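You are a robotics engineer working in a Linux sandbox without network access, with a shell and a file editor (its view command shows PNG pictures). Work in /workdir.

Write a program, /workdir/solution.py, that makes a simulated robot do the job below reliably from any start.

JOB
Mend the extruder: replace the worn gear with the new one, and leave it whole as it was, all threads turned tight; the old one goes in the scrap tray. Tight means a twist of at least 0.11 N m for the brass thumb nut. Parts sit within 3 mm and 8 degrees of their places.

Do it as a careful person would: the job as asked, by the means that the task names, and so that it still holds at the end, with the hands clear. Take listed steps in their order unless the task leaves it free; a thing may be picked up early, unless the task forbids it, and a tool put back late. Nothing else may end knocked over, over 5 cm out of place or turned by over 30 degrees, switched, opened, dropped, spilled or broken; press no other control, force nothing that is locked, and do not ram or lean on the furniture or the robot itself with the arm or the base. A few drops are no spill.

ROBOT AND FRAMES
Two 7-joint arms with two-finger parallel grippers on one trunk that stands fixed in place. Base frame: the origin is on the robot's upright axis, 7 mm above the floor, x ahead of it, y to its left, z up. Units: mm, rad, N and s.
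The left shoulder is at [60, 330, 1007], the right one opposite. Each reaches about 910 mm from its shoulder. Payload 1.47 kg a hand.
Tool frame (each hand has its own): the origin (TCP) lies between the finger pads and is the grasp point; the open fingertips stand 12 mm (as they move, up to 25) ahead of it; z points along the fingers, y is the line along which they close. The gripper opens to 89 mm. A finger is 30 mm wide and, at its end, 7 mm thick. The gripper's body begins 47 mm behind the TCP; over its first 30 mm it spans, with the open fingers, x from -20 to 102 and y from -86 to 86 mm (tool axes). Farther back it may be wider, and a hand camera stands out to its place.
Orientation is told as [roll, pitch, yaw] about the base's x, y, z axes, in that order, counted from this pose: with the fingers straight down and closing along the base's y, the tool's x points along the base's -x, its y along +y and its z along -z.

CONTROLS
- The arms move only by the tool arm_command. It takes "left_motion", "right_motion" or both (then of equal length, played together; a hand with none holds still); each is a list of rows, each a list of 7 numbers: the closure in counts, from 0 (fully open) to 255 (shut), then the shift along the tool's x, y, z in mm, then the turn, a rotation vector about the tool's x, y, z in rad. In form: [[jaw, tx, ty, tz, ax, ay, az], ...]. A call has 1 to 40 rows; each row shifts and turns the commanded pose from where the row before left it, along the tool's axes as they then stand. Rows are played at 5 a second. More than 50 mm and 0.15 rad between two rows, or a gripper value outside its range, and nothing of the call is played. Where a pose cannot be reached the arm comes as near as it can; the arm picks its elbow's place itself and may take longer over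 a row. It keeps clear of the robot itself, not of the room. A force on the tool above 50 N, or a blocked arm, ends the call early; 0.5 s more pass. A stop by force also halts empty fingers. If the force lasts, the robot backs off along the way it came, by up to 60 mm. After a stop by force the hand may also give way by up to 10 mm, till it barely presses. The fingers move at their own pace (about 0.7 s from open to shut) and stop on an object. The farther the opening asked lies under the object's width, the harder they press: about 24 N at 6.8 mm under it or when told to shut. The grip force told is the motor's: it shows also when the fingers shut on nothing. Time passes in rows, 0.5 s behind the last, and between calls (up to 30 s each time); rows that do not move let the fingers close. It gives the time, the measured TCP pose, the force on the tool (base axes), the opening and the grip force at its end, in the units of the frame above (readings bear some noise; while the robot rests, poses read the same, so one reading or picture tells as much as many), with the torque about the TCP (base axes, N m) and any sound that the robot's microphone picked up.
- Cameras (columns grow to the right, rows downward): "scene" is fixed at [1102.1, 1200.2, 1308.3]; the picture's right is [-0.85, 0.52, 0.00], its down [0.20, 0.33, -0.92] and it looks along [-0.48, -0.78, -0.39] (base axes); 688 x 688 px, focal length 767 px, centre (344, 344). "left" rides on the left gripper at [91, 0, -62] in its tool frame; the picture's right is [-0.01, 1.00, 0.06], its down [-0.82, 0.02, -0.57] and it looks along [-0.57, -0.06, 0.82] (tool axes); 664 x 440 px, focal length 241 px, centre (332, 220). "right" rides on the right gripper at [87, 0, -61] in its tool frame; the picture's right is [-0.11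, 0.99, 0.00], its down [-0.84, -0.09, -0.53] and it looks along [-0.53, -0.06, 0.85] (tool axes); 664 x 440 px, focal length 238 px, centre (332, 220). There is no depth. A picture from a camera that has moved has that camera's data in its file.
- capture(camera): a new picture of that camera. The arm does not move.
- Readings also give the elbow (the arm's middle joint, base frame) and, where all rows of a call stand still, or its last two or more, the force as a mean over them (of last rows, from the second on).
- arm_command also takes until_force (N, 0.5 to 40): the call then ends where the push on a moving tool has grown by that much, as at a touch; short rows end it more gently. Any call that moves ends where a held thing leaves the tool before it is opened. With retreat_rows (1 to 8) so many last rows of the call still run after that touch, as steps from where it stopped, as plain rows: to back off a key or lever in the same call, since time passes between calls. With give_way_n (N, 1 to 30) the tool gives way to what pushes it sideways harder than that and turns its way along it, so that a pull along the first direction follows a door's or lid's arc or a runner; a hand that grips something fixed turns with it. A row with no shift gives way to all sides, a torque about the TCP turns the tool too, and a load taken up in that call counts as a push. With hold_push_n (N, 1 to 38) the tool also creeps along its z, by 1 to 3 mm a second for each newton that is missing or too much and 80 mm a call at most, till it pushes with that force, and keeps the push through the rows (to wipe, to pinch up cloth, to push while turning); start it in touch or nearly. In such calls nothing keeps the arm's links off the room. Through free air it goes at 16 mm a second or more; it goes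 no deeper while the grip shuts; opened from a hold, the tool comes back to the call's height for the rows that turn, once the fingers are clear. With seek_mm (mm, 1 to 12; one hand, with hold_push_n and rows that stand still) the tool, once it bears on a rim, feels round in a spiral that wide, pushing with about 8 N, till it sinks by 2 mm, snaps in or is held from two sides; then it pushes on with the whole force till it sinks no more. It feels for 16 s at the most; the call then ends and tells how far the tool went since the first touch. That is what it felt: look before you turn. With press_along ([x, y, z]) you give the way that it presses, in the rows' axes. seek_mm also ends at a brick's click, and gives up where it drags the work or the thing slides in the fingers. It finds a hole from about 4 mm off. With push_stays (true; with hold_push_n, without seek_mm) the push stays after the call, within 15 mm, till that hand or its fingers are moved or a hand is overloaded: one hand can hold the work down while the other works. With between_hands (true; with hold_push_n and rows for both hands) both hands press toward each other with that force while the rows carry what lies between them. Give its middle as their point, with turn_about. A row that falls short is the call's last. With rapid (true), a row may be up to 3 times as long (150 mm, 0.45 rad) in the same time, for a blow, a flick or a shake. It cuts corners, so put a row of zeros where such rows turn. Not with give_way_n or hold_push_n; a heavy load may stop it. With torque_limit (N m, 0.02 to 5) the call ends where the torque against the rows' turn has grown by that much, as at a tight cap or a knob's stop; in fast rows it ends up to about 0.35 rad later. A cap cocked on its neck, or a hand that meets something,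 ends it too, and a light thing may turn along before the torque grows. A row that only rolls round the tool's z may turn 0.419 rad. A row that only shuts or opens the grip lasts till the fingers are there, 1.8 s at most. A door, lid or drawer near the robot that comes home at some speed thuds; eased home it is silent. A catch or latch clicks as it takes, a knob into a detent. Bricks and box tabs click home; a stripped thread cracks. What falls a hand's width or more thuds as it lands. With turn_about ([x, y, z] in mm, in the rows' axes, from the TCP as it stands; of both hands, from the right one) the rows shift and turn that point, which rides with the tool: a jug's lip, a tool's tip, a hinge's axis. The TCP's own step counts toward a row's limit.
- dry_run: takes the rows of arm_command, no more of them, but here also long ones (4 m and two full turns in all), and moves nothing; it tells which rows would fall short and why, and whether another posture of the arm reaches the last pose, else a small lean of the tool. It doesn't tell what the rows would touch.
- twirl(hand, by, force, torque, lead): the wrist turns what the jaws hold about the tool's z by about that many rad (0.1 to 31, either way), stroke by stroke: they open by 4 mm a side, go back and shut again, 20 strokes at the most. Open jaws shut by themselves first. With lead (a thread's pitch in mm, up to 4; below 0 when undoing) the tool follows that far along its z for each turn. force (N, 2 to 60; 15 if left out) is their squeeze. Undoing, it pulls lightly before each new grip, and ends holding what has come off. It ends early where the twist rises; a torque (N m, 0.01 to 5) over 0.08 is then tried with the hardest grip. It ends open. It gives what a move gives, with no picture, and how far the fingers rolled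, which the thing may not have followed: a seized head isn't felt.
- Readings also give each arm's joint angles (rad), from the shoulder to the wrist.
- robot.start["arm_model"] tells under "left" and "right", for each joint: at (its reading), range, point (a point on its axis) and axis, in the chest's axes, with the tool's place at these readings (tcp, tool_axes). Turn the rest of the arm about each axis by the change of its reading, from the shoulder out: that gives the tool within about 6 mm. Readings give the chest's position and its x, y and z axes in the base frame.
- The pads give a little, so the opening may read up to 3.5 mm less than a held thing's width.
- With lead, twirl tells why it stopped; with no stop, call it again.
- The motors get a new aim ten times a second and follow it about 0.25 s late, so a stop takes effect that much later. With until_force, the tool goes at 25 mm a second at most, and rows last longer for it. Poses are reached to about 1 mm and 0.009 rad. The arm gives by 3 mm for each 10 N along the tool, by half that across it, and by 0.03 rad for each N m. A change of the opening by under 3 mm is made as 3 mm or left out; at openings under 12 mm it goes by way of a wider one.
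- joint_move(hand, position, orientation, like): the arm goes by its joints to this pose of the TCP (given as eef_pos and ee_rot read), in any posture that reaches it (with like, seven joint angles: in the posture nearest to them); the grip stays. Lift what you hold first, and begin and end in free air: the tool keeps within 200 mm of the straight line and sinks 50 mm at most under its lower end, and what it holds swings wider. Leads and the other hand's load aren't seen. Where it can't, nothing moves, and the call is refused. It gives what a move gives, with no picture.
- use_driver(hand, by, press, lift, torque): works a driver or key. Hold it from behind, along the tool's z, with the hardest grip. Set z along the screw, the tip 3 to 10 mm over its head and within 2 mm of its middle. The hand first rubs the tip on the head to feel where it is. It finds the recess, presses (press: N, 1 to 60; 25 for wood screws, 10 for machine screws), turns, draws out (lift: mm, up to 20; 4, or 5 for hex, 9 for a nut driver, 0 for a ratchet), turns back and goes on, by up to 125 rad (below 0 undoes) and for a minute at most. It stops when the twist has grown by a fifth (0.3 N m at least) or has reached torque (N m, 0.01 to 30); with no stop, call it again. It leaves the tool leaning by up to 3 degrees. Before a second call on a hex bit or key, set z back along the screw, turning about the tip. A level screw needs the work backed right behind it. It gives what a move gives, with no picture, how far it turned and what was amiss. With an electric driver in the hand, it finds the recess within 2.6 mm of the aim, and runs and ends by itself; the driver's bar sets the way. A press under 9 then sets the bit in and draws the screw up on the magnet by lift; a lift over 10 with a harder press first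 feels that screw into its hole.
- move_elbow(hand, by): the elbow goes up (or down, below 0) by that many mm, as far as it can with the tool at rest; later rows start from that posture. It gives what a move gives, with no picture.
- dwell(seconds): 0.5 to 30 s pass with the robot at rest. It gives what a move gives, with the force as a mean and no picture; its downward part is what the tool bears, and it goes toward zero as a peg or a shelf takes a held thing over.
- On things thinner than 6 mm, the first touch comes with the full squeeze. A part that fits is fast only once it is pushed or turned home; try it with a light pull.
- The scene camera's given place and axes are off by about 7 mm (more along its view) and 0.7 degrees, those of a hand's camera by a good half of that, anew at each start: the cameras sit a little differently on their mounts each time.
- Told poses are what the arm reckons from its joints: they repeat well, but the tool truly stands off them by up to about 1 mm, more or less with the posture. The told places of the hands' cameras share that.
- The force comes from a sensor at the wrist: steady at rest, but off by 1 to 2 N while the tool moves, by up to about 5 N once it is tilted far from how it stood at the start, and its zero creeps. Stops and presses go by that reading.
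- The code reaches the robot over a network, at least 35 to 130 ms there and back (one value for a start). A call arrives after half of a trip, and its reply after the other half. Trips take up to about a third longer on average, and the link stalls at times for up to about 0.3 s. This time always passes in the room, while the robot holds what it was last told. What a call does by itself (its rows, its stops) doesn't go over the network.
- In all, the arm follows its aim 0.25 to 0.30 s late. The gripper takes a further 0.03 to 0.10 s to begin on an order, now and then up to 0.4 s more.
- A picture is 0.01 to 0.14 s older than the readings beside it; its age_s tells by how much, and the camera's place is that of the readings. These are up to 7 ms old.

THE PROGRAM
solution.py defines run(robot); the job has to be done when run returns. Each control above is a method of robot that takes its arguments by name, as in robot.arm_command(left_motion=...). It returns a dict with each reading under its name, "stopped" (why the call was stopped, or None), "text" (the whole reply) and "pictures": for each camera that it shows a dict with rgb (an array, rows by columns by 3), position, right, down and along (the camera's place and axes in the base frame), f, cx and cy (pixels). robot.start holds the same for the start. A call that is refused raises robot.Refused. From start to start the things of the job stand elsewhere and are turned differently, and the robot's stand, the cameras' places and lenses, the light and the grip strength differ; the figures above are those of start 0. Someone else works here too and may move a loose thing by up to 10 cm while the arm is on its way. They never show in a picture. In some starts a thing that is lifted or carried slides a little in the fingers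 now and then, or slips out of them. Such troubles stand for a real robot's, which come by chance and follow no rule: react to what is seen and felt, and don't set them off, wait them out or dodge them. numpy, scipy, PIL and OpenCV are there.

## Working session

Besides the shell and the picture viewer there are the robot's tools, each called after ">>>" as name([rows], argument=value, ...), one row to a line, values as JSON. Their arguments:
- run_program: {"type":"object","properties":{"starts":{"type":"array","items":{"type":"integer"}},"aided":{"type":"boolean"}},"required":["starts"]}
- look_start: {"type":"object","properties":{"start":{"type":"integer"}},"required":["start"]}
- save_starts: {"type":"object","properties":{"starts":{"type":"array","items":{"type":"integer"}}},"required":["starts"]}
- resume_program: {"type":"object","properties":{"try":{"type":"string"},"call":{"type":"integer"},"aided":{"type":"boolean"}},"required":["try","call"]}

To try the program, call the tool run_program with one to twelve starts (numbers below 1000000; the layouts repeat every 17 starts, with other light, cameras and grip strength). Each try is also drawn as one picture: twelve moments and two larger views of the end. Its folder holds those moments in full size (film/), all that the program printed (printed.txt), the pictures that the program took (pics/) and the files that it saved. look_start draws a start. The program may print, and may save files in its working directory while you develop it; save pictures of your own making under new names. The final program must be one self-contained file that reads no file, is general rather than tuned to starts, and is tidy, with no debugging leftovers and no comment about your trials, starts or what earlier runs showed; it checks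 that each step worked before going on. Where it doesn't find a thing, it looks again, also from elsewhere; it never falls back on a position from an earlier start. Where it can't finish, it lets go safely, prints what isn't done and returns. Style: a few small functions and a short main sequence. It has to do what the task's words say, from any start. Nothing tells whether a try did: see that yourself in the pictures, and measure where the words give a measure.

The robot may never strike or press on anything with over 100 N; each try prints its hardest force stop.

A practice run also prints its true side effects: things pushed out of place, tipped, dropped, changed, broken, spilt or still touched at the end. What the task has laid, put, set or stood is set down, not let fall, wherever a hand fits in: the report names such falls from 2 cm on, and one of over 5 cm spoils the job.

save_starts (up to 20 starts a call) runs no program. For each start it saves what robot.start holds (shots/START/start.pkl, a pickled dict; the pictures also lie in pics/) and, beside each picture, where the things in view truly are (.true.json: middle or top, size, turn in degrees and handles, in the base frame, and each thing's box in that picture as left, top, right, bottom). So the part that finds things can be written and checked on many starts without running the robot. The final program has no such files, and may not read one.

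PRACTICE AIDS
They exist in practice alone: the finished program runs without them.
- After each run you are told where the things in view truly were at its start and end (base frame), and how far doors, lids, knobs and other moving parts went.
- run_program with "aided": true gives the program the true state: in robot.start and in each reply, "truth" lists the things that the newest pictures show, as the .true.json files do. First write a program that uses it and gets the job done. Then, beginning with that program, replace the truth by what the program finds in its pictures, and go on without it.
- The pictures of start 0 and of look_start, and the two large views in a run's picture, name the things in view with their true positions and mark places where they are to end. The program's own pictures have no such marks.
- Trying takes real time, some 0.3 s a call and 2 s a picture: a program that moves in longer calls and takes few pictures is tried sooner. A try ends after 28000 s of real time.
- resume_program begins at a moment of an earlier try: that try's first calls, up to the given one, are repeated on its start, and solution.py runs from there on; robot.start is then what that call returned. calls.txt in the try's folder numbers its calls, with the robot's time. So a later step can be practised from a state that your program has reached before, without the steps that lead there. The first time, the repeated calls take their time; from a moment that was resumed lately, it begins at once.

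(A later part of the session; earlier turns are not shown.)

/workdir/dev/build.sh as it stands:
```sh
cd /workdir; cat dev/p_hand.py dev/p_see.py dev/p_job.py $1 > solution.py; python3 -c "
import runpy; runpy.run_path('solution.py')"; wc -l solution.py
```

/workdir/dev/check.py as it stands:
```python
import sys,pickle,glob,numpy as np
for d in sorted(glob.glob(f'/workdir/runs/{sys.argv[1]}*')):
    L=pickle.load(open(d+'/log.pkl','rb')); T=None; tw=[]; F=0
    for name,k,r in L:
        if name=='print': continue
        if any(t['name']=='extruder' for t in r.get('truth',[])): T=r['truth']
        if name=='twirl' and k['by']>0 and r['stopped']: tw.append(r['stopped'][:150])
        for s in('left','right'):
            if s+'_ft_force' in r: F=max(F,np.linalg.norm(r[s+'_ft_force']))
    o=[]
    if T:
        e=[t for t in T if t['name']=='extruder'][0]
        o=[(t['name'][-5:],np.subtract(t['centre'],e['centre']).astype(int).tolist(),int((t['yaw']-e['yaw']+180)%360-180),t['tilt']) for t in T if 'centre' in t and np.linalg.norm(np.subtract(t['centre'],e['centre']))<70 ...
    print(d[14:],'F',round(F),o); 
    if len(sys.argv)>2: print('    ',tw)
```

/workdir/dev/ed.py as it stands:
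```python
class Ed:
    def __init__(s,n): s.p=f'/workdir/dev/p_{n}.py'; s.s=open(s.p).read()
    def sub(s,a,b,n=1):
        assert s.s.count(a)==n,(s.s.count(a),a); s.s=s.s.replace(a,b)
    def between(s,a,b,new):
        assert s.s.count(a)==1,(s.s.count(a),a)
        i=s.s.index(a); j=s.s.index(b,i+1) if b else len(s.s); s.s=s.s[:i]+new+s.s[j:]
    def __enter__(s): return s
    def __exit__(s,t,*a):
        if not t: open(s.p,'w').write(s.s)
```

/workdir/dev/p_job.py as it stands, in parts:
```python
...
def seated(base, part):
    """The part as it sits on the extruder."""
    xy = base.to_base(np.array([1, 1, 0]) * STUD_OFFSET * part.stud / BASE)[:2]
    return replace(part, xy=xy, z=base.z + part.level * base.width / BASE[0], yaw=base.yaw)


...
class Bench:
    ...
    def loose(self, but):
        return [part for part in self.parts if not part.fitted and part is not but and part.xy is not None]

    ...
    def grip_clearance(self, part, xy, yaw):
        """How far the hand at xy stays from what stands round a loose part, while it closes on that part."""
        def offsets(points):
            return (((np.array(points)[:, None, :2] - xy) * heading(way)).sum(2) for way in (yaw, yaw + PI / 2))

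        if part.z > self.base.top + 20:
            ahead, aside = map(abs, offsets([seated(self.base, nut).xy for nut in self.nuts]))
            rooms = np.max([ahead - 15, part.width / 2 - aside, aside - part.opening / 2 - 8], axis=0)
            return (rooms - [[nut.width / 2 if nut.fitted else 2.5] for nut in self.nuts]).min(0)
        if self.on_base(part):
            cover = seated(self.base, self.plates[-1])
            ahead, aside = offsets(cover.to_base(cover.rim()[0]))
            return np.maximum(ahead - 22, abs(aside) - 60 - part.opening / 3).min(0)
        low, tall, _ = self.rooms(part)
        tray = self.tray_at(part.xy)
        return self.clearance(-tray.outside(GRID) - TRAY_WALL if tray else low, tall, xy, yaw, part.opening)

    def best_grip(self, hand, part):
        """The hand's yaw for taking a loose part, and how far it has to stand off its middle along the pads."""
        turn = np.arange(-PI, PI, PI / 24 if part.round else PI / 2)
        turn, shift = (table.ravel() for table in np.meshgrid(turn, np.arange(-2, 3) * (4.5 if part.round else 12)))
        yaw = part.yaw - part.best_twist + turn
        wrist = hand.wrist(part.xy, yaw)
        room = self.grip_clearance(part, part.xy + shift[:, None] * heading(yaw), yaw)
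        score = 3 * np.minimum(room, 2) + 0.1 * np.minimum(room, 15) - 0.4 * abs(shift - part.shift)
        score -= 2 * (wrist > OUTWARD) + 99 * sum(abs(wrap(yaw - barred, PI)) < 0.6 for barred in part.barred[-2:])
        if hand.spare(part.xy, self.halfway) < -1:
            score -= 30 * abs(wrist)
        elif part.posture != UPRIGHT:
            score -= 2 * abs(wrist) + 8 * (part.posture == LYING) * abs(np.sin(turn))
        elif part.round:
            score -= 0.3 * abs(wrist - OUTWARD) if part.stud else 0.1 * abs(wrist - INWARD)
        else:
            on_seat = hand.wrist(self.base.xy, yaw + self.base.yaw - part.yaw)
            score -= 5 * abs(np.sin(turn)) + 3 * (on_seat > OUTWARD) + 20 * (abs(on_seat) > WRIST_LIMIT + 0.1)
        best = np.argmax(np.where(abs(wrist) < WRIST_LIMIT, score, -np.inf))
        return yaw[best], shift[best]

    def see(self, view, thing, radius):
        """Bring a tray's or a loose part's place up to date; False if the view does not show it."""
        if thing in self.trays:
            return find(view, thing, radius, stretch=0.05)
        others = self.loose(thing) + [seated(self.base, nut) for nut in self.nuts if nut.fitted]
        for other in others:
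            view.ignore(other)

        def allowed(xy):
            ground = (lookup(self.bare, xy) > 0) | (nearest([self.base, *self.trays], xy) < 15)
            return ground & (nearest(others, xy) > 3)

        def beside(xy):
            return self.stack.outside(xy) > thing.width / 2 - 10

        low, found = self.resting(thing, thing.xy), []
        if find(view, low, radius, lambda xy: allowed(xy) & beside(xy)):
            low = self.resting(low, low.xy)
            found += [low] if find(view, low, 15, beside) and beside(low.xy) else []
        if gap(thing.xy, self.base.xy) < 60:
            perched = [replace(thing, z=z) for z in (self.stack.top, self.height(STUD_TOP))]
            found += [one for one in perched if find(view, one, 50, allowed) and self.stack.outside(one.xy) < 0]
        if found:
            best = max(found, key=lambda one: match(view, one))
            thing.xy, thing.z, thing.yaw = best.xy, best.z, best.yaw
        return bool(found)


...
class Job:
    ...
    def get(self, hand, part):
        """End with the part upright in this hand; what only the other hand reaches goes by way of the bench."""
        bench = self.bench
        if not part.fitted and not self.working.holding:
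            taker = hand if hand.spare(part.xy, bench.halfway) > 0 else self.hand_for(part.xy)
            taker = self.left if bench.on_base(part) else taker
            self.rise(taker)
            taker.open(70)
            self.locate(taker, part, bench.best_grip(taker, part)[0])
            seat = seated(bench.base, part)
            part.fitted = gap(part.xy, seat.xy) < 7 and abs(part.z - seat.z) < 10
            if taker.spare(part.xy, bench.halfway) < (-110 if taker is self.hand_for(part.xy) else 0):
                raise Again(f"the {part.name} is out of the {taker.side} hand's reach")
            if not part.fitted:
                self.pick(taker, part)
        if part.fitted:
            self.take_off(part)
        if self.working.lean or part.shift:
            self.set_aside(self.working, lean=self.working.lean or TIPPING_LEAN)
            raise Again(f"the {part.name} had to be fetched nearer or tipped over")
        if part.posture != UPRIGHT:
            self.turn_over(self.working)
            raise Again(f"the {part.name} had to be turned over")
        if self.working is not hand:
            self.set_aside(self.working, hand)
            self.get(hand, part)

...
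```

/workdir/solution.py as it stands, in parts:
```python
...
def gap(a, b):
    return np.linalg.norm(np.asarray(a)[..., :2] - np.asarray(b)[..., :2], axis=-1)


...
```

```bash
cd /workdir/dev && python3 - <<'E'
from ed import Ed
with Ed('job') as e:
    e.sub("""        turn, shift = (table.ravel() for table in np.meshgrid(turn, np.arange(-2, 3) * (4.5 if part.round else 12)))
""","""        shift = 4.5 * np.arange(-3, 3) if part.round else 12 * np.arange(-2, 3)
        turn, shift = (table.ravel() for table in np.meshgrid(turn, shift))
""")
    e.sub("""        score = 3 * np.minimum(room, 2) + 0.1 * np.minimum(room, 15) - 0.4 * abs(shift - part.shift)
""","""        score = 3 * np.minimum(room, 2) + 0.1 * np.minimum(room, 15)
        score -= 0.4 * abs(shift - part.shift) + 7 * (abs(shift) > 0.7 * part.width)
""")
    e.sub("""        others = self.loose(thing) + [seated(self.base, nut) for nut in self.nuts if nut.fitted]
""","""        on_top = [nut for nut in self.nuts if nut.fitted] + [self.hub] * self.plates[0].fitted
        others = self.loose(thing) + [seated(self.base, one) for one in on_top]
""")
    e.sub("""            part.fitted = gap(part.xy, seat.xy) < 7 and abs(part.z - seat.z) < 10
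""","""            part.fitted = bool(gap(part.xy, seat.xy) < 7 and abs(part.z - seat.z) < 10)
""")
    e.sub("ahead - 22, abs(aside)","ahead - 20, abs(aside)")
E
cd /workdir && sh dev/build.sh dev/p_log.py && cp solution.py dev/sol_036.py; grep -n "fitted" dev/p_job.py
```

```text
1191 solution.py
17:    level: float = 0.0  # its foot over the bench when fitted, for an extruder of nominal size
22:    fitted: bool = True
73:        self.new = make_part("new gear", "brass", 15, 15.3, level=60, hang=4, fitted=False)
101:        top = max([self.height(BODY_TOP)] + [seated(self.base, plate).top for plate in self.plates if plate.fitted])
121:        return [part for part in self.parts if not part.fitted and part is not but and part.xy is not None]
173:            return (rooms - [[nut.width / 2 if nut.fitted else 2.5] for nut in self.nuts]).min(0)
209:        on_top = [nut for nut in self.nuts if nut.fitted] + [self.hub] * self.plates[0].fitted
419:        hand.holding, part.twist, part.fitted = part, part.yaw - hand.yaw, False
551:        if not part.fitted and not self.working.holding:
558:            part.fitted = bool(gap(part.xy, seat.xy) < 7 and abs(part.z - seat.z) < 10)
561:            if not part.fitted:
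563:        if part.fitted:
611:        part.fitted = True
626:        if not nut.fitted:
631:            nut.fitted = self.left.read("width") > nut.width / 2
```

>>> run_program(starts=[323,335,336,337,338,339,340,341,342,343,344,345], aided=true)

```text
start 323: the program ran to its end; ended at 1084 s after 394 calls; force stops 0; side effects: none; picture: runs/036_start323/film.png
truly, at the start (base frame, mm): extruder middle [623.0, 396.0, 907.0], turned -89.0 degrees; new gear middle [636.0, -90.0, 865.0], turned -30.0 degrees; gear cover middle [623.0, 396.0, 922.0], turned -89.0 degrees; finned cooler middle [623.0, 396.0, 936.0], turned -89.0 degrees; cooling fan middle [623.0, 396.0, 948.0], turned -89.0 degrees; brass thumb nut middle [604.0, 415.0, 961.0], turned 116.0 degrees; brass thumb nut middle [643.0, 378.0, 961.0], turned 53.0 degrees; scrap tray top [616.0, 89.0, 857.0], turned -101.0 degrees; extruder leaflet middle [601.0, 752.0, 989.0], turned -89.0 degrees; scrap tray middle [616.0, 89.0, 874.0], turned -101.0 degrees
truly, at the end (base frame, mm): extruder middle [620.0, 398.0, 907.0], turned -88.0 degrees; gear cover middle [620.0, 398.0, 922.0], turned -87.0 degrees; finned cooler middle [621.0, 398.0, 936.0], turned -88.0 degrees; cooling fan middle [621.0, 397.0, 948.0], turned -88.0 degrees; brass thumb nut middle [601.0, 416.0, 960.0], turned 49.0 degrees; brass thumb nut middle [640.0, 379.0, 960.0], turned -55.0 degrees; worn gear middle [615.0, 92.0, 865.0], turned -174.0 degrees; scrap tray top [616.0, 89.0, 857.0], turned -101.0 degrees
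truly, parts that move: reflow hot plate start key slides from 0 (shut) to 3 (open) mm: -0 at the start, -0 to -0 on the way, -0 at the end; brass wool slides from 0 (shut) to 10 (open) mm: -0 at the start, -0 to -0 on the way, -0 at the end; hot air gun trigger slides from 0 (shut) to 9 (open) mm: -0 at the start, -0 to -0 on the way, -0 at the end
[90] Trying again: the cooler slipped out of the fingers.
[165] Trying again: the new gear is no longer there.
[182] Trying again: the new gear had to be moved clear.
[287] Trying again: the fan slipped out of the fingers.

start 335: the program ran to its end; ended at 1051 s after 351 calls; force stops 0; side effects: none; picture: runs/036_start335/film.png
truly, at the start (base frame, mm): extruder middle [621.0, 70.0, 921.0], turned -49.0 degrees; new gear middle [625.0, -247.0, 881.0], turned -154.0 degrees; gear cover middle [621.0, 70.0, 935.0], turned -49.0 degrees; finned cooler middle [621.0, 70.0, 949.0], turned -49.0 degrees; cooling fan middle [621.0, 70.0, 960.0], turned -49.0 degrees; brass thumb nut middle [595.0, 72.0, 972.0], turned -93.0 degrees; brass thumb nut middle [646.0, 68.0, 972.0], turned 108.0 degrees; scrap tray top [632.0, -90.0, 874.0], turned -74.0 degrees; scrap tray middle [632.0, -90.0, 890.0], turned -74.0 degrees; spares tray middle [627.0, -231.0, 884.0], turned -72.0 degrees
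truly, at the end (base frame, mm): extruder middle [620.0, 70.0, 921.0], turned -48.0 degrees; gear cover middle [620.0, 70.0, 935.0], turned -48.0 degrees; finned cooler middle [620.0, 71.0, 949.0], turned -48.0 degrees; cooling fan middle [620.0, 71.0, 960.0], turned -48.0 degrees; brass thumb nut middle [594.0, 72.0, 971.0], turned 109.0 degrees; brass thumb nut middle [645.0, 69.0, 971.0], turned 89.0 degrees; worn gear middle [627.0, -94.0, 881.0], turned 25.0 degrees; scrap tray top [632.0, -89.0, 874.0], turned -74.0 degrees; extruder leaflet middle [562.0, 612.0, 1011.0], turned -85.0 degrees; spares tray middle [627.0, -231.0, 884.0], turned -72.0 degrees
truly, parts that move: reflow hot plate start key slides from 0 (shut) to 3 (open) mm: -0 at the start, -0 to -0 on the way, -0 at the end; brass wool slides from 0 (shut) to 10 (open) mm: -0 at the start, -0 to -0 on the way, -0 at the end; hot air gun trigger slides from 0 (shut) to 9 (open) mm: -0 at the start, -0 to -0 on the way, -0 at the end
[249] Trying again: the fan is no longer there.

start 336: the program ran to its end; ended at 1079 s after 356 calls; force stops 0; side effects: none; picture: runs/036_start336/film.png
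truly, at the start (base frame, mm): extruder middle [644.0, 309.0, 908.0], turned -177.0 degrees; new gear middle [624.0, 128.0, 867.0], turned 135.0 degrees; gear cover middle [644.0, 309.0, 922.0], turned -177.0 degrees; finned cooler middle [644.0, 309.0, 937.0], turned -177.0 degrees; cooling fan middle [644.0, 309.0, 948.0], turned -177.0 degrees; brass thumb nut middle [662.0, 329.0, 961.0], turned -62.0 degrees; brass thumb nut middle [627.0, 290.0, 961.0], turned -75.0 degrees; scrap tray top [621.0, -94.0, 859.0], turned -91.0 degrees
truly, at the end (base frame, mm): extruder middle [641.0, 310.0, 908.0], turned -175.0 degrees; gear cover middle [641.0, 311.0, 922.0], turned -175.0 degrees; finned cooler middle [641.0, 309.0, 937.0], turned -175.0 degrees; cooling fan middle [641.0, 310.0, 948.0], turned -175.0 degrees; brass thumb nut middle [658.0, 330.0, 960.0], turned -79.0 degrees; brass thumb nut middle [624.0, 290.0, 960.0], turned 139.0 degrees; worn gear middle [619.0, -99.0, 867.0], turned -164.0 degrees; scrap tray top [621.0, -94.0, 859.0], turned -91.0 degrees
truly, parts that move: reflow hot plate start key slides from 0 (shut) to 3 (open) mm: -0 at the start, -0 to -0 on the way, -0 at the end; brass wool slides from 0 (shut) to 10 (open) mm: -0 at the start, -0 to -0 on the way, -0 at the end; hot air gun trigger slides from 0 (shut) to 9 (open) mm: -0 at the start, -0 to -0 on the way, -0 at the end
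[179] Trying again: the new gear had to be moved clear.

start 337: the program ran to its end; ended at 1215 s after 424 calls; force stops 0; side effects: none; picture: runs/036_start337/film.png
truly, at the start (base frame, mm): extruder middle [546.0, 239.0, 911.0], turned -125.0 degrees; new gear middle [572.0, 6.0, 872.0], turned 75.0 degrees; gear cover middle [546.0, 239.0, 925.0], turned -125.0 degrees; finned cooler middle [546.0, 239.0, 939.0], turned -125.0 degrees; cooling fan middle [546.0, 240.0, 950.0], turned -125.0 degrees; brass thumb nut middle [541.0, 265.0, 961.0], turned -125.0 degrees; brass thumb nut middle [550.0, 214.0, 962.0], turned 126.0 degrees; scrap tray top [568.0, -164.0, 864.0], turned -104.0 degrees; spares tray middle [573.0, -15.0, 874.0], turned -103.0 degrees; scrap tray middle [568.0, -164.0, 880.0], turned -104.0 degrees
truly, at the end (base frame, mm): extruder middle [543.0, 241.0, 911.0], turned -124.0 degrees; gear cover middle [543.0, 242.0, 925.0], turned -124.0 degrees; finned cooler middle [543.0, 242.0, 939.0], turned -124.0 degrees; cooling fan middle [543.0, 241.0, 950.0], turned -124.0 degrees; brass thumb nut middle [538.0, 266.0, 961.0], turned -49.0 degrees; brass thumb nut middle [548.0, 216.0, 961.0], turned 42.0 degrees; worn gear middle [565.0, -167.0, 872.0], turned -79.0 degrees; scrap tray top [568.0, -163.0, 864.0], turned -104.0 degrees; extruder leaflet middle [529.0, 705.0, 991.0], turned -89.0 degrees; scrap tray middle [568.0, -163.0, 880.0], turned -104.0 degrees
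truly, parts that move: reflow hot plate start key slides from 0 (shut) to 3 (open) mm: -0 at the start, -0 to -0 on the way, -0 at the end; brass wool slides from 0 (shut) to 10 (open) mm: -0 at the start, -0 to -0 on the way, -0 at the end; hot air gun trigger slides from 0 (shut) to 9 (open) mm: -0 at the start, -0 to -0 on the way, -0 at the end
[87] Trying again: the cooler slipped out of the fingers.
[106] Trying again: the cooler had to be moved clear.
[173] Trying again: the worn gear is no longer there.
[179] Trying again: the worn gear is out of the right hand's reach.
[201] Trying again: the worn gear had to be moved clear.

start 338: the program ran to its end; ended at 1111 s after 333 calls; force stops 0; side effects: none; picture: runs/036_start338/film.png
truly, at the start (base frame, mm): extruder middle [694.0, 273.0, 912.0], turned -88.0 degrees; new gear middle [640.0, 65.0, 873.0], turned -102.0 degrees; gear cover middle [694.0, 273.0, 926.0], turned -88.0 degrees; finned cooler middle [694.0, 273.0, 940.0], turned -88.0 degrees; cooling fan middle [694.0, 273.0, 951.0], turned -88.0 degrees; brass thumb nut middle [676.0, 290.0, 963.0], turned 26.0 degrees; brass thumb nut middle [713.0, 255.0, 962.0], turned -88.0 degrees; scrap tray top [672.0, -191.0, 866.0], turned -104.0 degrees; spares tray middle [663.0, 58.0, 876.0], turned -85.0 degrees; scrap tray middle [672.0, -191.0, 882.0], turned -104.0 degrees
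truly, at the end (base frame, mm): extruder middle [693.0, 274.0, 912.0], turned -89.0 degrees; gear cover middle [693.0, 275.0, 926.0], turned -89.0 degrees; finned cooler middle [693.0, 274.0, 940.0], turned -88.0 degrees; cooling fan middle [694.0, 274.0, 951.0], turned -88.0 degrees; brass thumb nut middle [675.0, 292.0, 962.0], turned 3.0 degrees; brass thumb nut middle [712.0, 256.0, 962.0], turned 50.0 degrees; worn gear middle [668.0, -193.0, 873.0], turned -128.0 degrees; scrap tray top [673.0, -191.0, 866.0], turned -104.0 degrees
truly, parts that move: reflow hot plate start key slides from 0 (shut) to 3 (open) mm: -0 at the start, -0 to -0 on the way, -0 at the end; brass wool slides from 0 (shut) to 10 (open) mm: -0 at the start, -0 to -0 on the way, -0 at the end; hot air gun trigger slides from 0 (shut) to 9 (open) mm: -0 at the start, -0 to -0 on the way, -0 at the end

start 339: the program ran to its end; ended at 1070 s after 330 calls; force stops 0; side effects: none; picture: runs/036_start339/film.png
truly, at the start (base frame, mm): extruder middle [651.0, 221.0, 909.0], turned -37.0 degrees; new gear middle [568.0, -196.0, 868.0], turned -71.0 degrees; gear cover middle [651.0, 221.0, 923.0], turned -37.0 degrees; finned cooler middle [651.0, 221.0, 937.0], turned -37.0 degrees; cooling fan middle [651.0, 221.0, 948.0], turned -37.0 degrees; brass thumb nut middle [625.0, 218.0, 960.0], turned -37.0 degrees; brass thumb nut middle [677.0, 225.0, 960.0], turned -37.0 degrees; scrap tray top [577.0, -30.0, 860.0], turned -110.0 degrees; scrap tray middle [577.0, -30.0, 876.0], turned -110.0 degrees; spares tray middle [566.0, -179.0, 871.0], turned -114.0 degrees
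truly, at the end (base frame, mm): extruder middle [649.0, 224.0, 909.0], turned -37.0 degrees; gear cover middle [649.0, 225.0, 923.0], turned -37.0 degrees; finned cooler middle [649.0, 225.0, 937.0], turned -37.0 degrees; cooling fan middle [649.0, 224.0, 948.0], turned -36.0 degrees; brass thumb nut middle [623.0, 220.0, 960.0], turned 78.0 degrees; brass thumb nut middle [675.0, 228.0, 960.0], turned -43.0 degrees; worn gear middle [570.0, -28.0, 868.0], turned 175.0 degrees; scrap tray top [577.0, -30.0, 860.0], turned -110.0 degrees; spares tray middle [566.0, -179.0, 871.0], turned -114.0 degrees
truly, parts that move: reflow hot plate start key slides from 0 (shut) to 3 (open) mm: -0 at the start, -0 to -0 on the way, -0 at the end; brass wool slides from 0 (shut) to 10 (open) mm: -0 at the start, -0 to -0 on the way, -0 at the end; hot air gun trigger slides from 0 (shut) to 9 (open) mm: -0 at the start, -0 to -0 on the way, -0 at the end; bench drawer marked pliers slides from 0 (shut) to 464 (open) mm: 0 at the start, 0 to 0 on the way, 0 at the end

start 340: the program ran to its end; ended at 1099 s after 378 calls; force stops 0; side effects: none; picture: runs/036_start340/film.png
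truly, at the start (base frame, mm): extruder middle [623.0, 396.0, 907.0], turned -89.0 degrees; new gear middle [636.0, -90.0, 865.0], turned -30.0 degrees; gear cover middle [623.0, 396.0, 922.0], turned -89.0 degrees; finned cooler middle [623.0, 396.0, 936.0], turned -89.0 degrees; cooling fan middle [623.0, 396.0, 948.0], turned -89.0 degrees; brass thumb nut middle [604.0, 415.0, 961.0], turned 116.0 degrees; brass thumb nut middle [643.0, 378.0, 961.0], turned 53.0 degrees; scrap tray top [616.0, 90.0, 857.0], turned -101.0 degrees
truly, at the end (base frame, mm): extruder middle [622.0, 397.0, 907.0], turned -87.0 degrees; gear cover middle [623.0, 398.0, 922.0], turned -86.0 degrees; finned cooler middle [623.0, 396.0, 936.0], turned -86.0 degrees; cooling fan middle [622.0, 397.0, 948.0], turned -86.0 degrees; brass thumb nut middle [602.0, 415.0, 960.0], turned 80.0 degrees; brass thumb nut middle [642.0, 379.0, 960.0], turned -54.0 degrees; worn gear middle [610.0, 90.0, 865.0], turned -162.0 degrees; scrap tray top [616.0, 89.0, 857.0], turned -101.0 degrees
truly, parts that move: reflow hot plate start key slides from 0 (shut) to 3 (open) mm: -0 at the start, -0 to -0 on the way, -0 at the end; brass wool slides from 0 (shut) to 10 (open) mm: -0 at the start, -0 to -0 on the way, -0 at the end; hot air gun trigger slides from 0 (shut) to 9 (open) mm: -0 at the start, -0 to -0 on the way, -0 at the end
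[153] Trying again: the new gear slipped out of the fingers.
[168] Trying again: the new gear slipped out of the fingers.
[178] Trying again: the new gear is no longer there.
[186] Trying again: the new gear is out of the left hand's reach.

start 341: the program ran to its end; ended at 1098 s after 335 calls; force stops 0; side effects: none; picture: runs/036_start341/film.png
truly, at the start (base frame, mm): extruder middle [573.0, 242.0, 922.0], turned -94.0 degrees; new gear middle [583.0, -117.0, 880.0], turned 140.0 degrees; gear cover middle [573.0, 242.0, 936.0], turned -94.0 degrees; finned cooler middle [573.0, 242.0, 951.0], turned -94.0 degrees; cooling fan middle [573.0, 242.0, 962.0], turned -94.0 degrees; brass thumb nut middle [556.0, 262.0, 974.0], turned -94.0 degrees; brass thumb nut middle [591.0, 221.0, 974.0], turned 66.0 degrees; scrap tray top [568.0, 60.0, 873.0], turned -96.0 degrees; spares tray middle [593.0, -93.0, 883.0], turned -78.0 degrees; scrap tray middle [568.0, 60.0, 889.0], turned -96.0 degrees; sleeved wire on its holder middle [768.0, -94.0, 879.0], turned -117.0 degrees
truly, at the end (base frame, mm): extruder middle [571.0, 243.0, 922.0], turned -94.0 degrees; gear cover middle [570.0, 243.0, 936.0], turned -94.0 degrees; finned cooler middle [570.0, 243.0, 951.0], turned -94.0 degrees; cooling fan middle [571.0, 242.0, 962.0], turned -93.0 degrees; brass thumb nut middle [553.0, 263.0, 974.0], turned -80.0 degrees; brass thumb nut middle [588.0, 223.0, 974.0], turned 11.0 degrees; worn gear middle [561.0, 61.0, 880.0], turned -179.0 degrees; scrap tray top [568.0, 60.0, 873.0], turned -96.0 degrees
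truly, parts that move: reflow hot plate start key slides from 0 (shut) to 3 (open) mm: -0 at the start, -0 to -0 on the way, -0 at the end; brass wool slides from 0 (shut) to 10 (open) mm: -0 at the start, -0 to -0 on the way, -0 at the end; hot air gun trigger slides from 0 (shut) to 9 (open) mm: -0 at the start, -0 to -0 on the way, -0 at the end

start 342: the program ran to its end; ended at 1129 s after 377 calls; force stops 0; side effects: none; picture: runs/036_start342/film.png
truly, at the start (base frame, mm): extruder middle [701.0, 186.0, 917.0], turned -96.0 degrees; new gear middle [627.0, -235.0, 875.0], turned -88.0 degrees; gear cover middle [701.0, 186.0, 931.0], turned -96.0 degrees; finned cooler middle [701.0, 186.0, 946.0], turned -96.0 degrees; cooling fan middle [701.0, 186.0, 957.0], turned -96.0 degrees; brass thumb nut middle [685.0, 207.0, 969.0], turned -96.0 degrees; brass thumb nut middle [718.0, 166.0, 969.0], turned -34.0 degrees; scrap tray top [658.0, -53.0, 868.0], turned -81.0 degrees
truly, at the end (base frame, mm): extruder middle [679.0, 190.0, 917.0], turned -94.0 degrees; gear cover middle [680.0, 190.0, 931.0], turned -94.0 degrees; finned cooler middle [679.0, 191.0, 946.0], turned -94.0 degrees; cooling fan middle [679.0, 191.0, 957.0], turned -94.0 degrees; brass thumb nut middle [662.0, 210.0, 969.0], turned 28.0 degrees; brass thumb nut middle [697.0, 170.0, 969.0], turned -60.0 degrees; worn gear middle [654.0, -55.0, 876.0], turned -117.0 degrees; scrap tray top [659.0, -53.0, 868.0], turned -81.0 degrees
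truly, parts that move: reflow hot plate start key slides from 0 (shut) to 3 (open) mm: -0 at the start, -0 to -0 on the way, -0 at the end; brass wool slides from 0 (shut) to 10 (open) mm: -0 at the start, -0 to -0 on the way, -0 at the end; hot air gun trigger slides from 0 (shut) to 9 (open) mm: -0 at the start, -0 to -0 on the way, -0 at the end
[155] Trying again: the worn gear is no longer there.

start 343: the program ran to its end; ended at 1126 s after 359 calls; force stops 0; side effects: none; picture: runs/036_start343/film.png
truly, at the start (base frame, mm): extruder middle [619.0, 115.0, 922.0], turned -105.0 degrees; new gear middle [543.0, -65.0, 881.0], turned -125.0 degrees; gear cover middle [619.0, 115.0, 936.0], turned -105.0 degrees; finned cooler middle [619.0, 115.0, 950.0], turned -105.0 degrees; cooling fan middle [619.0, 115.0, 961.0], turned -105.0 degrees; brass thumb nut middle [606.0, 137.0, 974.0], turned 142.0 degrees; brass thumb nut middle [632.0, 92.0, 973.0], turned 151.0 degrees; scrap tray top [599.0, -230.0, 874.0], turned -86.0 degrees; spares tray middle [568.0, -48.0, 885.0], turned -63.0 degrees; scrap tray middle [599.0, -230.0, 891.0], turned -86.0 degrees
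truly, at the end (base frame, mm): extruder middle [618.0, 117.0, 922.0], turned -105.0 degrees; gear cover middle [618.0, 117.0, 936.0], turned -105.0 degrees; finned cooler middle [618.0, 117.0, 950.0], turned -104.0 degrees; cooling fan middle [617.0, 118.0, 961.0], turned -105.0 degrees; brass thumb nut middle [605.0, 139.0, 973.0], turned -30.0 degrees; brass thumb nut middle [631.0, 94.0, 973.0], turned -89.0 degrees; worn gear middle [595.0, -232.0, 882.0], turned -131.0 degrees; scrap tray top [600.0, -230.0, 874.0], turned -86.0 degrees; extruder leaflet middle [612.0, 583.0, 1011.0], turned -89.0 degrees; scrap tray middle [600.0, -230.0, 891.0], turned -86.0 degrees
truly, parts that move: reflow hot plate start key slides from 0 (shut) to 3 (open) mm: -0 at the start, -0 to -0 on the way, -0 at the end; brass wool slides from 0 (shut) to 10 (open) mm: -0 at the start, -0 to -0 on the way, -0 at the end; hot air gun trigger slides from 0 (shut) to 9 (open) mm: -0 at the start, -0 to -0 on the way, -0 at the end
[182] Trying again: the new gear had to be moved clear.

start 344: the program ran to its end; ended at 1059 s after 350 calls; force stops 0; side effects: none; picture: runs/036_start344/film.png
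truly, at the start (base frame, mm): extruder middle [617.0, 193.0, 915.0], turned 180.0 degrees; new gear middle [622.0, -88.0, 875.0], turned -28.0 degrees; gear cover middle [617.0, 193.0, 929.0], turned 180.0 degrees; finned cooler middle [617.0, 193.0, 942.0], turned 180.0 degrees; cooling fan middle [617.0, 193.0, 953.0], turned 180.0 degrees; brass thumb nut middle [635.0, 211.0, 965.0], turned -73.0 degrees; brass thumb nut middle [599.0, 176.0, 965.0], turned 104.0 degrees; scrap tray top [561.0, -288.0, 868.0], turned -86.0 degrees; spares tray middle [620.0, -99.0, 878.0], turned -87.0 degrees; scrap tray middle [561.0, -288.0, 885.0], turned -86.0 degrees
truly, at the end (base frame, mm): extruder middle [617.0, 193.0, 915.0], turned -179.0 degrees; gear cover middle [617.0, 193.0, 929.0], turned -179.0 degrees; finned cooler middle [616.0, 193.0, 942.0], turned -178.0 degrees; cooling fan middle [617.0, 193.0, 953.0], turned -178.0 degrees; brass thumb nut middle [634.0, 212.0, 964.0], turned -146.0 degrees; brass thumb nut middle [599.0, 175.0, 964.0], turned 149.0 degrees; worn gear middle [556.0, -290.0, 876.0], turned 127.0 degrees; scrap tray top [561.0, -288.0, 868.0], turned -86.0 degrees; scrap tray middle [561.0, -288.0, 885.0], turned -86.0 degrees; extruder leaflet middle [649.0, 578.0, 996.0], turned -93.0 degrees
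truly, parts that move: reflow hot plate start key slides from 0 (shut) to 3 (open) mm: -0 at the start, -0 to -0 on the way, -0 at the end; brass wool slides from 0 (shut) to 10 (open) mm: -0 at the start, -0 to -0 on the way, -0 at the end; hot air gun trigger slides from 0 (shut) to 9 (open) mm: -0 at the start, -0 to -0 on the way, -0 at the end

start 345: the program ran to its end; ended at 1049 s after 329 calls; force stops 0; side effects: none; picture: runs/036_start345/film.png
truly, at the start (base frame, mm): extruder middle [587.0, 164.0, 913.0], turned -91.0 degrees; new gear middle [544.0, -173.0, 874.0], turned -172.0 degrees; gear cover middle [587.0, 164.0, 927.0], turned -91.0 degrees; finned cooler middle [587.0, 164.0, 940.0], turned -91.0 degrees; cooling fan middle [587.0, 164.0, 951.0], turned -91.0 degrees; brass thumb nut middle [569.0, 182.0, 962.0], turned -91.0 degrees; brass thumb nut middle [604.0, 146.0, 962.0], turned 119.0 degrees; scrap tray top [511.0, -7.0, 867.0], turned -84.0 degrees; scrap tray middle [511.0, -7.0, 883.0], turned -84.0 degrees; spares tray middle [555.0, -143.0, 877.0], turned -36.0 degrees
truly, at the end (base frame, mm): 
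truly, parts that move: reflow hot plate start key slides from 0 (shut) to 3 (open) mm: -0 at the start, -0 to -0 on the way, -0 at the end; brass wool slides from 0 (shut) to 10 (open) mm: -0 at the start, -0 to -0 on the way, -0 at the end; hot air gun trigger slides from 0 (shut) to 9 (open) mm: -0 at the start, -0 to -0 on the way, -0 at the end
[154] Trying again: the new gear had to be moved clear.
```

```bash
cd /workdir && python3 dev/check.py 036; python3 dev/check.py 034; grep -n "find new gear" runs/028_start310/trace.txt runs/025_start33/trace.txt runs/036_start340/trace.txt | cut -c1-160
```

```text
036_start323 F 8 [(' gear', [1, 0, 14], 164, 0), ('cover', [0, 0, 15], 1, 0), ('ooler', [1, 0, 29], 0, 0), ('g fan', [1, -1, 41], 0, 0), ('b nut', [-19, 18, 53], 137, 0), ('b nut', [20, -19, 53], 33, 0)]
036_start335 F 10 [(' gear', [0, 1, 13], 13, 0), ('cover', [0, 0, 14], 0, 0), ('ooler', [0, 1, 28], 0, 0), ('g fan', [0, 1, 39], 0, 0), ('b nut', [-26, 2, 50], 157, 0), ('b nut', [25, -1, 50], 137, 0)]
036_start336 F 8 [(' gear', [0, 0, 14], 16, 0), ('cover', [0, 1, 14], 0, 0), ('ooler', [0, -1, 29], 0, 0), ('g fan', [0, 0, 40], 0, 0), ('b nut', [17, 20, 52], 96, 0), ('b nut', [-17, -20, 52], -46, 0)]
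036_start337 F 10 [(' gear', [1, 0, 14], -180, 0), ('cover', [0, 1, 14], 0, 0), ('ooler', [0, 1, 28], 0, 0), ('g fan', [0, 0, 39], 0, 0), ('b nut', [-5, 25, 50], 75, 0), ('b nut', [5, -25, 50], 166, 0)]
036_start338 F 9 [(' gear', [0, 0, 13], 68, 0), ('cover', [0, 1, 14], 0, 0), ('ooler', [0, 0, 28], 1, 0), ('g fan', [1, 0, 39], 1, 0), ('b nut', [-18, 18, 50], 92, 0), ('b nut', [19, -18, 50], 139, 0)]
036_start339 F 9 [(' gear', [0, 0, 13], 111, 0), ('cover', [0, 1, 14], 0, 0), ('ooler', [0, 1, 28], 0, 0), ('g fan', [0, 0, 39], 1, 0), ('b nut', [-26, -4, 51], 115, 0), ('b nut', [26, 4, 51], -6, 0)]
036_start340 F 9 [(' gear', [0, 0, 14], 103, 180), ('cover', [1, 1, 15], 1, 0), ('ooler', [1, -1, 29], 1, 0), ('g fan', [0, 0, 41], 1, 0), ('b nut', [-20, 18, 53], 167, 0), ('b nut', [20, -18, 53], 33, 0)]
036_start341 F 9 [(' gear', [0, -1, 14], -26, 0), ('cover', [-1, 0, 14], 0, 0), ('ooler', [-1, 0, 29], 0, 0), ('g fan', [0, -1, 40], 1, 0), ('b nut', [-18, 20, 52], 14, 0), ('b nut', [17, -20, 52], 105, 0)]
036_start342 F 10 [(' gear', [0, 0, 14], 107, 0), ('cover', [1, 0, 14], 0, 0), ('ooler', [0, 1, 29], 0, 0), ('g fan', [0, 1, 40], 0, 0), ('b nut', [-17, 20, 52], 122, 0), ('b nut', [18, -20, 52], 34, 0)]
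036_start343 F 10 [(' gear', [0, 0, 13], 46, 0), ('cover', [0, 0, 14], 0, 0), ('ooler', [0, 0, 28], 1, 0), ('g fan', [-1, 1, 39], 0, 0), ('b nut', [-13, 22, 51], 75, 0), ('b nut', [13, -23, 51], 16, 0)]
036_start344 F 10 [(' gear', [0, 0, 13], -14, 0), ('cover', [0, 0, 14], 0, 0), ('ooler', [-1, 0, 27], 1, 0), ('g fan', [0, 0, 38], 1, 0), ('b nut', [17, 19, 49], 33, 0), ('b nut', [-18, -18, 49], -32, 0)]
036_start345 F 12 [(' gear', [0, 0, 13], -44, 0), ('cover', [-1, -1, 14], 0, 0), ('ooler', [-1, 1, 27], 0, 0), ('g fan', [-1, -1, 38], 1, 0), ('b nut', [-16, 19, 49], 107, 0), ('b nut', [16, -19, 49], -60, 0)]
034_start323 F 9 [(' gear', [0, -1, 14], 150, 0), ('cover', [1, 0, 15], 0, 0), ('ooler', [1, 0, 29], 0, 0), ('g fan', [0, 0, 41], -1, 0), ('b nut', [-23, -41, -35], -67, 159)]
034_start324 F 12 [(' gear', [0, 0, 14], -7, 0), ('cover', [-1, 0, 14], -1, 0), ('ooler', [0, 0, 29], 0, 0), ('g fan', [0, 0, 40], 0, 0), ('b nut', [-18, 20, 52], 119, 0), ('b nut', [18, -20, 52], -5, 0)]
034_start325 F 10 [(' gear', [0, 0, 14], 132, 0), ('cover', [-1, -1, 14], 0, 0), ('ooler', [-1, 0, 29], 0, 0), ('g fan', [-1, 0, 40], 1, 0), ('b nut', [-19, 19, 52], 116, 0), ('b nut', [19, -19, 52], 18, 0)]
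034_start326 F 10 [(' gear', [0, 1, 13], 42, 0), ('cover', [-1, 0, 14], 0, 0), ('ooler', [0, 0, 28], 0, 0), ('g fan', [0, 1, 39], 1, 0), ('b nut', [-14, 22, 51], 75, 0), ('b nut', [14, -21, 51], -45, 0)]
034_start327 F 9 [(' gear', [0, 0, 13], -13, 0), ('cover', [1, 0, 14], 0, 0), ('ooler', [0, 0, 27], 0, 0), ('g fan', [1, 0, 38], 0, 0), ('b nut', [18, 18, 49], 36, 0), ('b nut', [-18, -18, 49], -13, 0)]
034_start328 F 10 [(' gear', [0, 0, 13], -45, 0), ('cover', [0, -1, 14], 0, 0), ('ooler', [0, 0, 27], 0, 0), ('g fan', [0, 0, 38], 0, 0), ('b nut', [-17, 18, 49], 114, 0), ('b nut', [17, -18, 49], -31, 0)]
034_start329 F 8 [(' gear', [0, 0, 14], 85, 0), ('cover', [0, -1, 14], 0, 0), ('ooler', [0, 1, 28], 0, 0), ('g fan', [0, -1, 39], 1, 0), ('b nut', [-25, 4, 50], -65, 0), ('b nut', [25, -5, 50], 47, 0)]
034_start330 F 9 [(' gear', [0, 0, 13], 160, 0), ('cover', [0, 0, 14], 0, 0), ('ooler', [0, 0, 28], 0, 0), ('g fan', [0, 0, 38], 0, 0), ('b nut', [-24, 10, 50], 78, 0), ('b nut', [23, -10, 50], 127, 0)]
034_start331 F 9 [(' gear', [0, 0, 13], 62, 0), ('cover', [0, 1, 14], 0, 0), ('ooler', [0, 1, 28], 0, 0), ('g fan', [0, 0, 39], 0, 0), ('b nut', [5, 26, 51], -161, 0), ('b nut', [-4, -25, 51], 141, 0)]
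034_start332 F 9 [(' gear', [0, 0, 14], 36, 0), ('cover', [0, 0, 15], 0, 0), ('ooler', [0, 0, 29], 0, 0), ('g fan', [0, 1, 41], 0, 0), ('b nut', [11, 25, 53], -62, 0), ('b nut', [-11, -24, 53], 133, 0)]
034_start333 F 12 [(' gear', [1, 0, 14], 10, 0), ('cover', [0, 0, 14], 1, 0), ('ooler', [0, 0, 28], 0, 0), ('g fan', [-1, 0, 40], 0, 0), ('b nut', [-10, 24, 51], 121, 0), ('b nut', [11, -24, 51], 88, 0)]
034_start334 F 12 [(' gear', [-1, -1, 13], 178, 0), ('cover', [0, 0, 14], 0, 0), ('ooler', [-1, 0, 28], 0, 0), ('g fan', [0, 0, 39], 1, 0), ('b nut', [-24, -11, 50], 151, 0), ('b nut', [23, 11, 50], 109, 0)]
runs/028_start310/trace.txt:11:[28]    find new gear True [620.6 -88.2] w 14.1 m 0.96 err [-1.4 -0.2] dz -0.7 yaw 0.0 tilt 0
runs/028_start310/trace.txt:12:[28]    find new gear True [620.6 -88.2] w 14.1 m 0.96 err [-1.4 -0.2] dz -0.7 yaw 0.0 tilt 0
runs/028_start310/trace.txt:101:[160]    find new gear True [621.7 -87.3] w 14.1 m 1.00 err [-0.3  0.7] dz -0.7 yaw 0.0 tilt 0
runs/028_start310/trace.txt:102:[160]    find new gear True [621.7 -87.3] w 14.1 m 1.00 err [-0.3  0.7] dz -0.7 yaw 0.0 tilt 0
runs/028_start310/trace.txt:107:[165]    find new gear True [621.5 -85.9] w 14.1 m 0.99 err [-0.5  2.1] dz -0.7 yaw 0.0 tilt 0
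runs/028_start310/trace.txt:108:[165]    find new gear True [621.5 -85.9] w 14.1 m 0.99 err [-0.5  2.1] dz -0.7 yaw 0.0 tilt 0
runs/028_start310/trace.txt:116:[181]    find new gear True [553.9   3.3] w 14.1 m 0.85 err [-0.1  0.3] dz -0.2 yaw 0.0 tilt 0
runs/028_start310/trace.txt:117:[181]    find new gear True [553.9   3.3] w 14.1 m 0.85 err [-0.1  0.3] dz -0.2 yaw 0.0 tilt 0
runs/028_start310/trace.txt:122:[186]    find new gear True [554.1   2.9] w 14.1 m 0.89 err [ 0.1 -0.1] dz -0.2 yaw 0.0 tilt 0
runs/028_start310/trace.txt:123:[186]    find new gear True [554.1   2.9] w 14.1 m 0.89 err [ 0.1 -0.1] dz -0.2 yaw 0.0 tilt 0
runs/028_start310/trace.txt:130:[195]    find new gear True [517.3  -2.5] w 14.1 m 0.89 err [ 0.3 -0.5] dz -0.2 yaw 0.0 tilt 180
runs/028_start310/trace.txt:131:[195]    find new gear True [517.3  -2.5] w 14.1 m 0.89 err [ 0.3 -0.5] dz -0.2 yaw 0.0 tilt 180
runs/028_start310/trace.txt:136:[200]    find new gear True [517.6  -2.6] w 14.1 m 0.82 err [ 0.6 -0.6] dz -0.2 yaw 0.0 tilt 180
runs/028_start310/trace.txt:137:[200]    find new gear True [517.6  -2.6] w 14.1 m 0.82 err [ 0.6 -0.6] dz -0.2 yaw 0.0 tilt 180
runs/025_start33/trace.txt:11:[29]    find new gear True [ 566.2 -195.5] w 14.7 m 0.94 err [-1.8  0.5] dz -1.2 yaw 0.0 tilt 0
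runs/025_start33/trace.txt:12:[29]    find new gear True [ 566.3 -195.5] w 14.7 m 0.94 err [-1.7  0.5] dz -1.2 yaw 0.0 tilt 0
runs/025_start33/trace.txt:81:[135]    find new gear True [ 567.5 -194. ] w 14.7 m 1.00 err [-0.5  2. ] dz -1.2 yaw 0.0 tilt 0
runs/025_start33/trace.txt:82:[135]    find new gear True [ 567.5 -194. ] w 14.7 m 1.00 err [-0.5  2. ] dz -1.2 yaw 0.0 tilt 0
runs/025_start33/trace.txt:85:[138]    find new gear True [ 567.5 -197.3] w 14.7 m 1.00 err [-0.5 -1.3] dz -1.2 yaw 0.0 tilt 0
runs/025_start33/trace.txt:86:[138]    find new gear True [ 567.5 -197.3] w 14.7 m 1.00 err [-0.5 -1.3] dz -1.2 yaw 0.0 tilt 0
runs/025_start33/trace.txt:87:[141]    find new gear True [ 568.2 -194.2] w 14.7 m 1.00 err [0.2 1.8] dz -1.2 yaw 0.0 tilt 0
runs/025_start33/trace.txt:88:[141]    find new gear True [ 568.2 -194.2] w 14.7 m 1.00 err [0.2 1.8] dz -1.2 yaw 0.0 tilt 0
runs/025_start33/trace.txt:89:[144]    find new gear True [ 566.8 -194.5] w 14.7 m 0.98 err [-1.2  1.5] dz -1.2 yaw 0.0 tilt 0
runs/025_start33/trace.txt:90:[144]    find new gear True [ 566.8 -194.5] w 14.7 m 0.98 err [-1.2  1.5] dz -1.2 yaw 0.0 tilt 0
runs/025_start33/trace.txt:94:[149]    find new gear True [ 568.3 -195.3] w 14.7 m 0.96 err [0.3 0.7] dz -1.2 yaw 0.0 tilt 0
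runs/025_start33/trace.txt:95:[149]    find new gear True [ 568.3 -195.3] w 14.7 m 0.96 err [0.3 0.7] dz -1.2 yaw 0.0 tilt 0
runs/025_start33/trace.txt:106:[158]    find new gear True [ 539.  -177.3] w 14.7 m 1.00 err [0.  0.7] dz -1.2 yaw 0.0 tilt 180
runs/025_start33/trace.txt:107:[158]    find new gear True [ 539.  -177.3] w 14.7 m 1.00 err [0.  0.7] dz -1.2 yaw 0.0 tilt 180
runs/025_start33/trace.txt:112:[163]    find new gear True [ 543.2 -179.6] w 14.7 m 0.47 err [ 4.2 -1.6] dz -1.2 yaw 0.0 tilt 180
runs/025_start33/trace.txt:113:[163]    find new gear True [ 543.2 -179.6] w 14.7 m 0.48 err [ 4.2 -1.6] dz -1.2 yaw 0.0 tilt 180
runs/025_start33/trace.txt:120:[175]    find new gear True [ 555.3 -176.3] w 14.7 m 1.00 
runs/025_start33/trace.txt:121:[175]    find new gear True [ 555.3 -176.3] w 14.7 m 1.00 
runs/025_start33/trace.txt:126:[180]    find new gear True [ 560.1 -178.1] w 14.7 m 0.56 
runs/025_start33/trace.txt:127:[180]    find new gear True [ 560.  -178.2] w 14.7 m 0.54 
runs/025_start33/trace.txt:135:[196]    find new gear True [501.5 160. ] w 14.7 m 0.85 
runs/025_start33/trace.txt:136:[196]    find new gear True [501.5 160. ] w 14.7 m 0.85 
runs/025_start33/trace.txt:141:[201]    find new gear False [501.5 160. ] w 14.7 m 0.00 
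runs/025_start33/trace.txt:146:[206]    find new gear True [552.6 192.2] w 14.7 m 0.82 
runs/025_start33/trace.txt:147:[206]    find new gear True [552.6 192.2] w 14.7 m 0.82 
runs/025_start33/trace.txt:152:[211]    find new gear True [552.6 192.8] w 14.7 m 0.96 
runs/025_start33/trace.txt:153:[211]    find new gear True [552.6 192.8] w 14.7 m 0.96 
runs/025_start33/trace.txt:164:[223]    find new gear True [650.1 352.1] w 14.7 m 0.85 
runs/025_start33/trace.txt:165:[223]    find new gear True [650.1 352.1] w 14.7 m 0.85 
runs/025_start33/trace.txt:170:[228]    find new gear True [650.1 352. ] w 14.7 m 0.81 
runs/025_start33/trace.txt:171:[228]    find new gear True [650.1 352. ] w 14.7 m 0.81 
runs/036_start340/trace.txt:11:[30]    find new gear True [635.  -89.2] w 15.0 m 0.97 err [-1.   0.8] dz 0.2 yaw 0.0 tilt 0
runs/036_start340/trace.txt:12:[30]    find new gear True [635.  -89.2] w 15.0 m 0.97 err [-1.   0.8] dz 0.2 yaw 0.0 tilt 0
runs/036_start340/trace.txt:79:[135]    find new gear True [636.1 -89.6] w 15.0 m 1.00 err [0.1 0.4] dz 0.2 yaw 0.0 tilt 0
runs/036_start340/trace.txt:80:[135]    find new gear True [636.1 -89.6] w 15.0 m 1.00 err [0.1 0.4] dz 0.2 yaw 0.0 tilt 0
runs/036_start340/trace.txt:83:[138]    find new gear True [634.6 -90.8] w 15.0 m 1.00 err [-1.4 -0.8] dz 0.2 yaw 0.0 tilt 0
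runs/036_start340/trace.txt:84:[138]    find new gear True [634.6 -90.8] w 15.0 m 1.00 err [-1.4 -0.8] dz 0.2 yaw 0.0 tilt 0
runs/036_start340/trace.txt:85:[141]    find new gear True [636.2 -90.1] w 15.0 m 1.00 err [ 0.2 -0.1] dz 0.2 yaw 0.0 tilt 0
runs/036_start340/trace.txt:86:[141]    find new gear True [636.2 -90.1] w 15.0 m 1.00 err [ 0.2 -0.1] dz 0.2 yaw 0.0 tilt 0
runs/036_start340/trace.txt:87:[144]    find new gear True [635.9 -89.2] w 15.0 m 0.98 err [-0.1  0.8] dz 0.2 yaw 0.0 tilt 0
runs/036_start340/trace.txt:88:[144]    find new gear True [635.9 -89.2] w 15.0 m 0.98 err [-0.1  0.8] dz 0.2 yaw 0.0 tilt 0
runs/036_start340/trace.txt:92:[149]    find new gear True [635.4 -90.7] w 15.0 m 0.96 err [-0.6 -0.7] dz 0.2 yaw 0.0 tilt 0
runs/036_start340/trace.txt:93:[149]    find new gear True [635.4 -90.7] w 15.0 m 0.96 err [-0.6 -0.7] dz 0.2 yaw 0.0 tilt 0
runs/036_start340/trace.txt:105:[159]    find new gear True [613.6 -75. ] w 15.0 m 1.00 err [-0.4 -0. ] dz 0.2 yaw 0.0 tilt 0
runs/036_start340/trace.txt:106:[159]    find new gear True [613.6 -75. ] w 15.0 m 1.00 err [-0.4 -0. ] dz 0.2 yaw 0.0 tilt 0
runs/036_start340/trace.txt:111:[164]    find new gear True [613.6 -75.2] w 15.0 m 0.95 err [-0.4 -0.2] dz 0.2 yaw 0.0 tilt 0
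runs/036_start340/trace.txt:112:[164]    find new gear True [613.6 -75.2] w 15.0 m 0.95 err [-0.4 -0.2] dz 0.2 yaw 0.0 tilt 0
runs/036_start340/trace.txt:125:[173]    find new gear True [621.5 -51.9] w 15.0 m 0.81 err [-1.5  0.1] dz 0.2 yaw 0.0 tilt 180
runs/036_start340/trace.txt:126:[173]    find new gear True [621.5 -51.9] w 15.0 m 0.81 err [-1.5  0.1] dz 0.2 yaw 0.0 tilt 180
runs/036_start340/trace.txt:131:[178]    find new gear False [621.5 -51.9] w 15.0 m 0.00 err [-4.5 30.1] dz 0.2 yaw 0.0 tilt 180
runs/036_start340/trace.txt:137:[186]    find new gear True [627.  -81.4] w 15.0 m 1.00 err [1.  0.6] dz 0.2 yaw 0.0 tilt 180
runs/036_start340/trace.txt:138:[186]    find new gear True [627.  -81.4] w 15.0 m 1.00 err [1.  0.6] dz 0.2 yaw 0.0 tilt 180
runs/036_start340/trace.txt:144:[193]    find new gear True [625.8 -82.2] w 15.0 m 1.00 err [-0.2 -0.2] dz 0.2 yaw 0.0 tilt 180
runs/036_start340/trace.txt:145:[193]    find new gear True [625.8 -82.2] w 15.0 m 1.00 err [-0.2 -0.2] dz 0.2 yaw 0.0 tilt 180
runs/036_start340/trace.txt:150:[198]    find new gear True [625.5 -83.2] w 15.0 m 0.96 err [-0.5 -1.2] dz 0.2 yaw 0.0 tilt 180
runs/036_start340/trace.txt:151:[198]    find new gear True [625.5 -83.2] w 15.0 m 0.97 err [-0.5 -1.2] dz 0.2 yaw 0.0 tilt 180
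runs/036_start340/trace.txt:161:[213]    find new gear True [553.2   6.8] w 15.0 m 0.84 err [0.2 0.8] dz 0.7 yaw 0.0 tilt 180
runs/036_start340/trace.txt:162:[213]    find new gear True [553.2   6.8] w 15.0 m 0.84 err [0.2 0.8] dz 0.7 yaw 0.0 tilt 180
runs/036_start340/trace.txt:167:[218]    find new gear True [553.8   6.1] w 15.0 m 0.84 err [0.8 0.1] dz 0.7 yaw 0.0 tilt 180
runs/036_start340/trace.txt:168:[218]    find new gear True [553.8   6.1] w 15.0 m 0.84 err [0.8 0.1] dz 0.7 yaw 0.0 tilt 180
```

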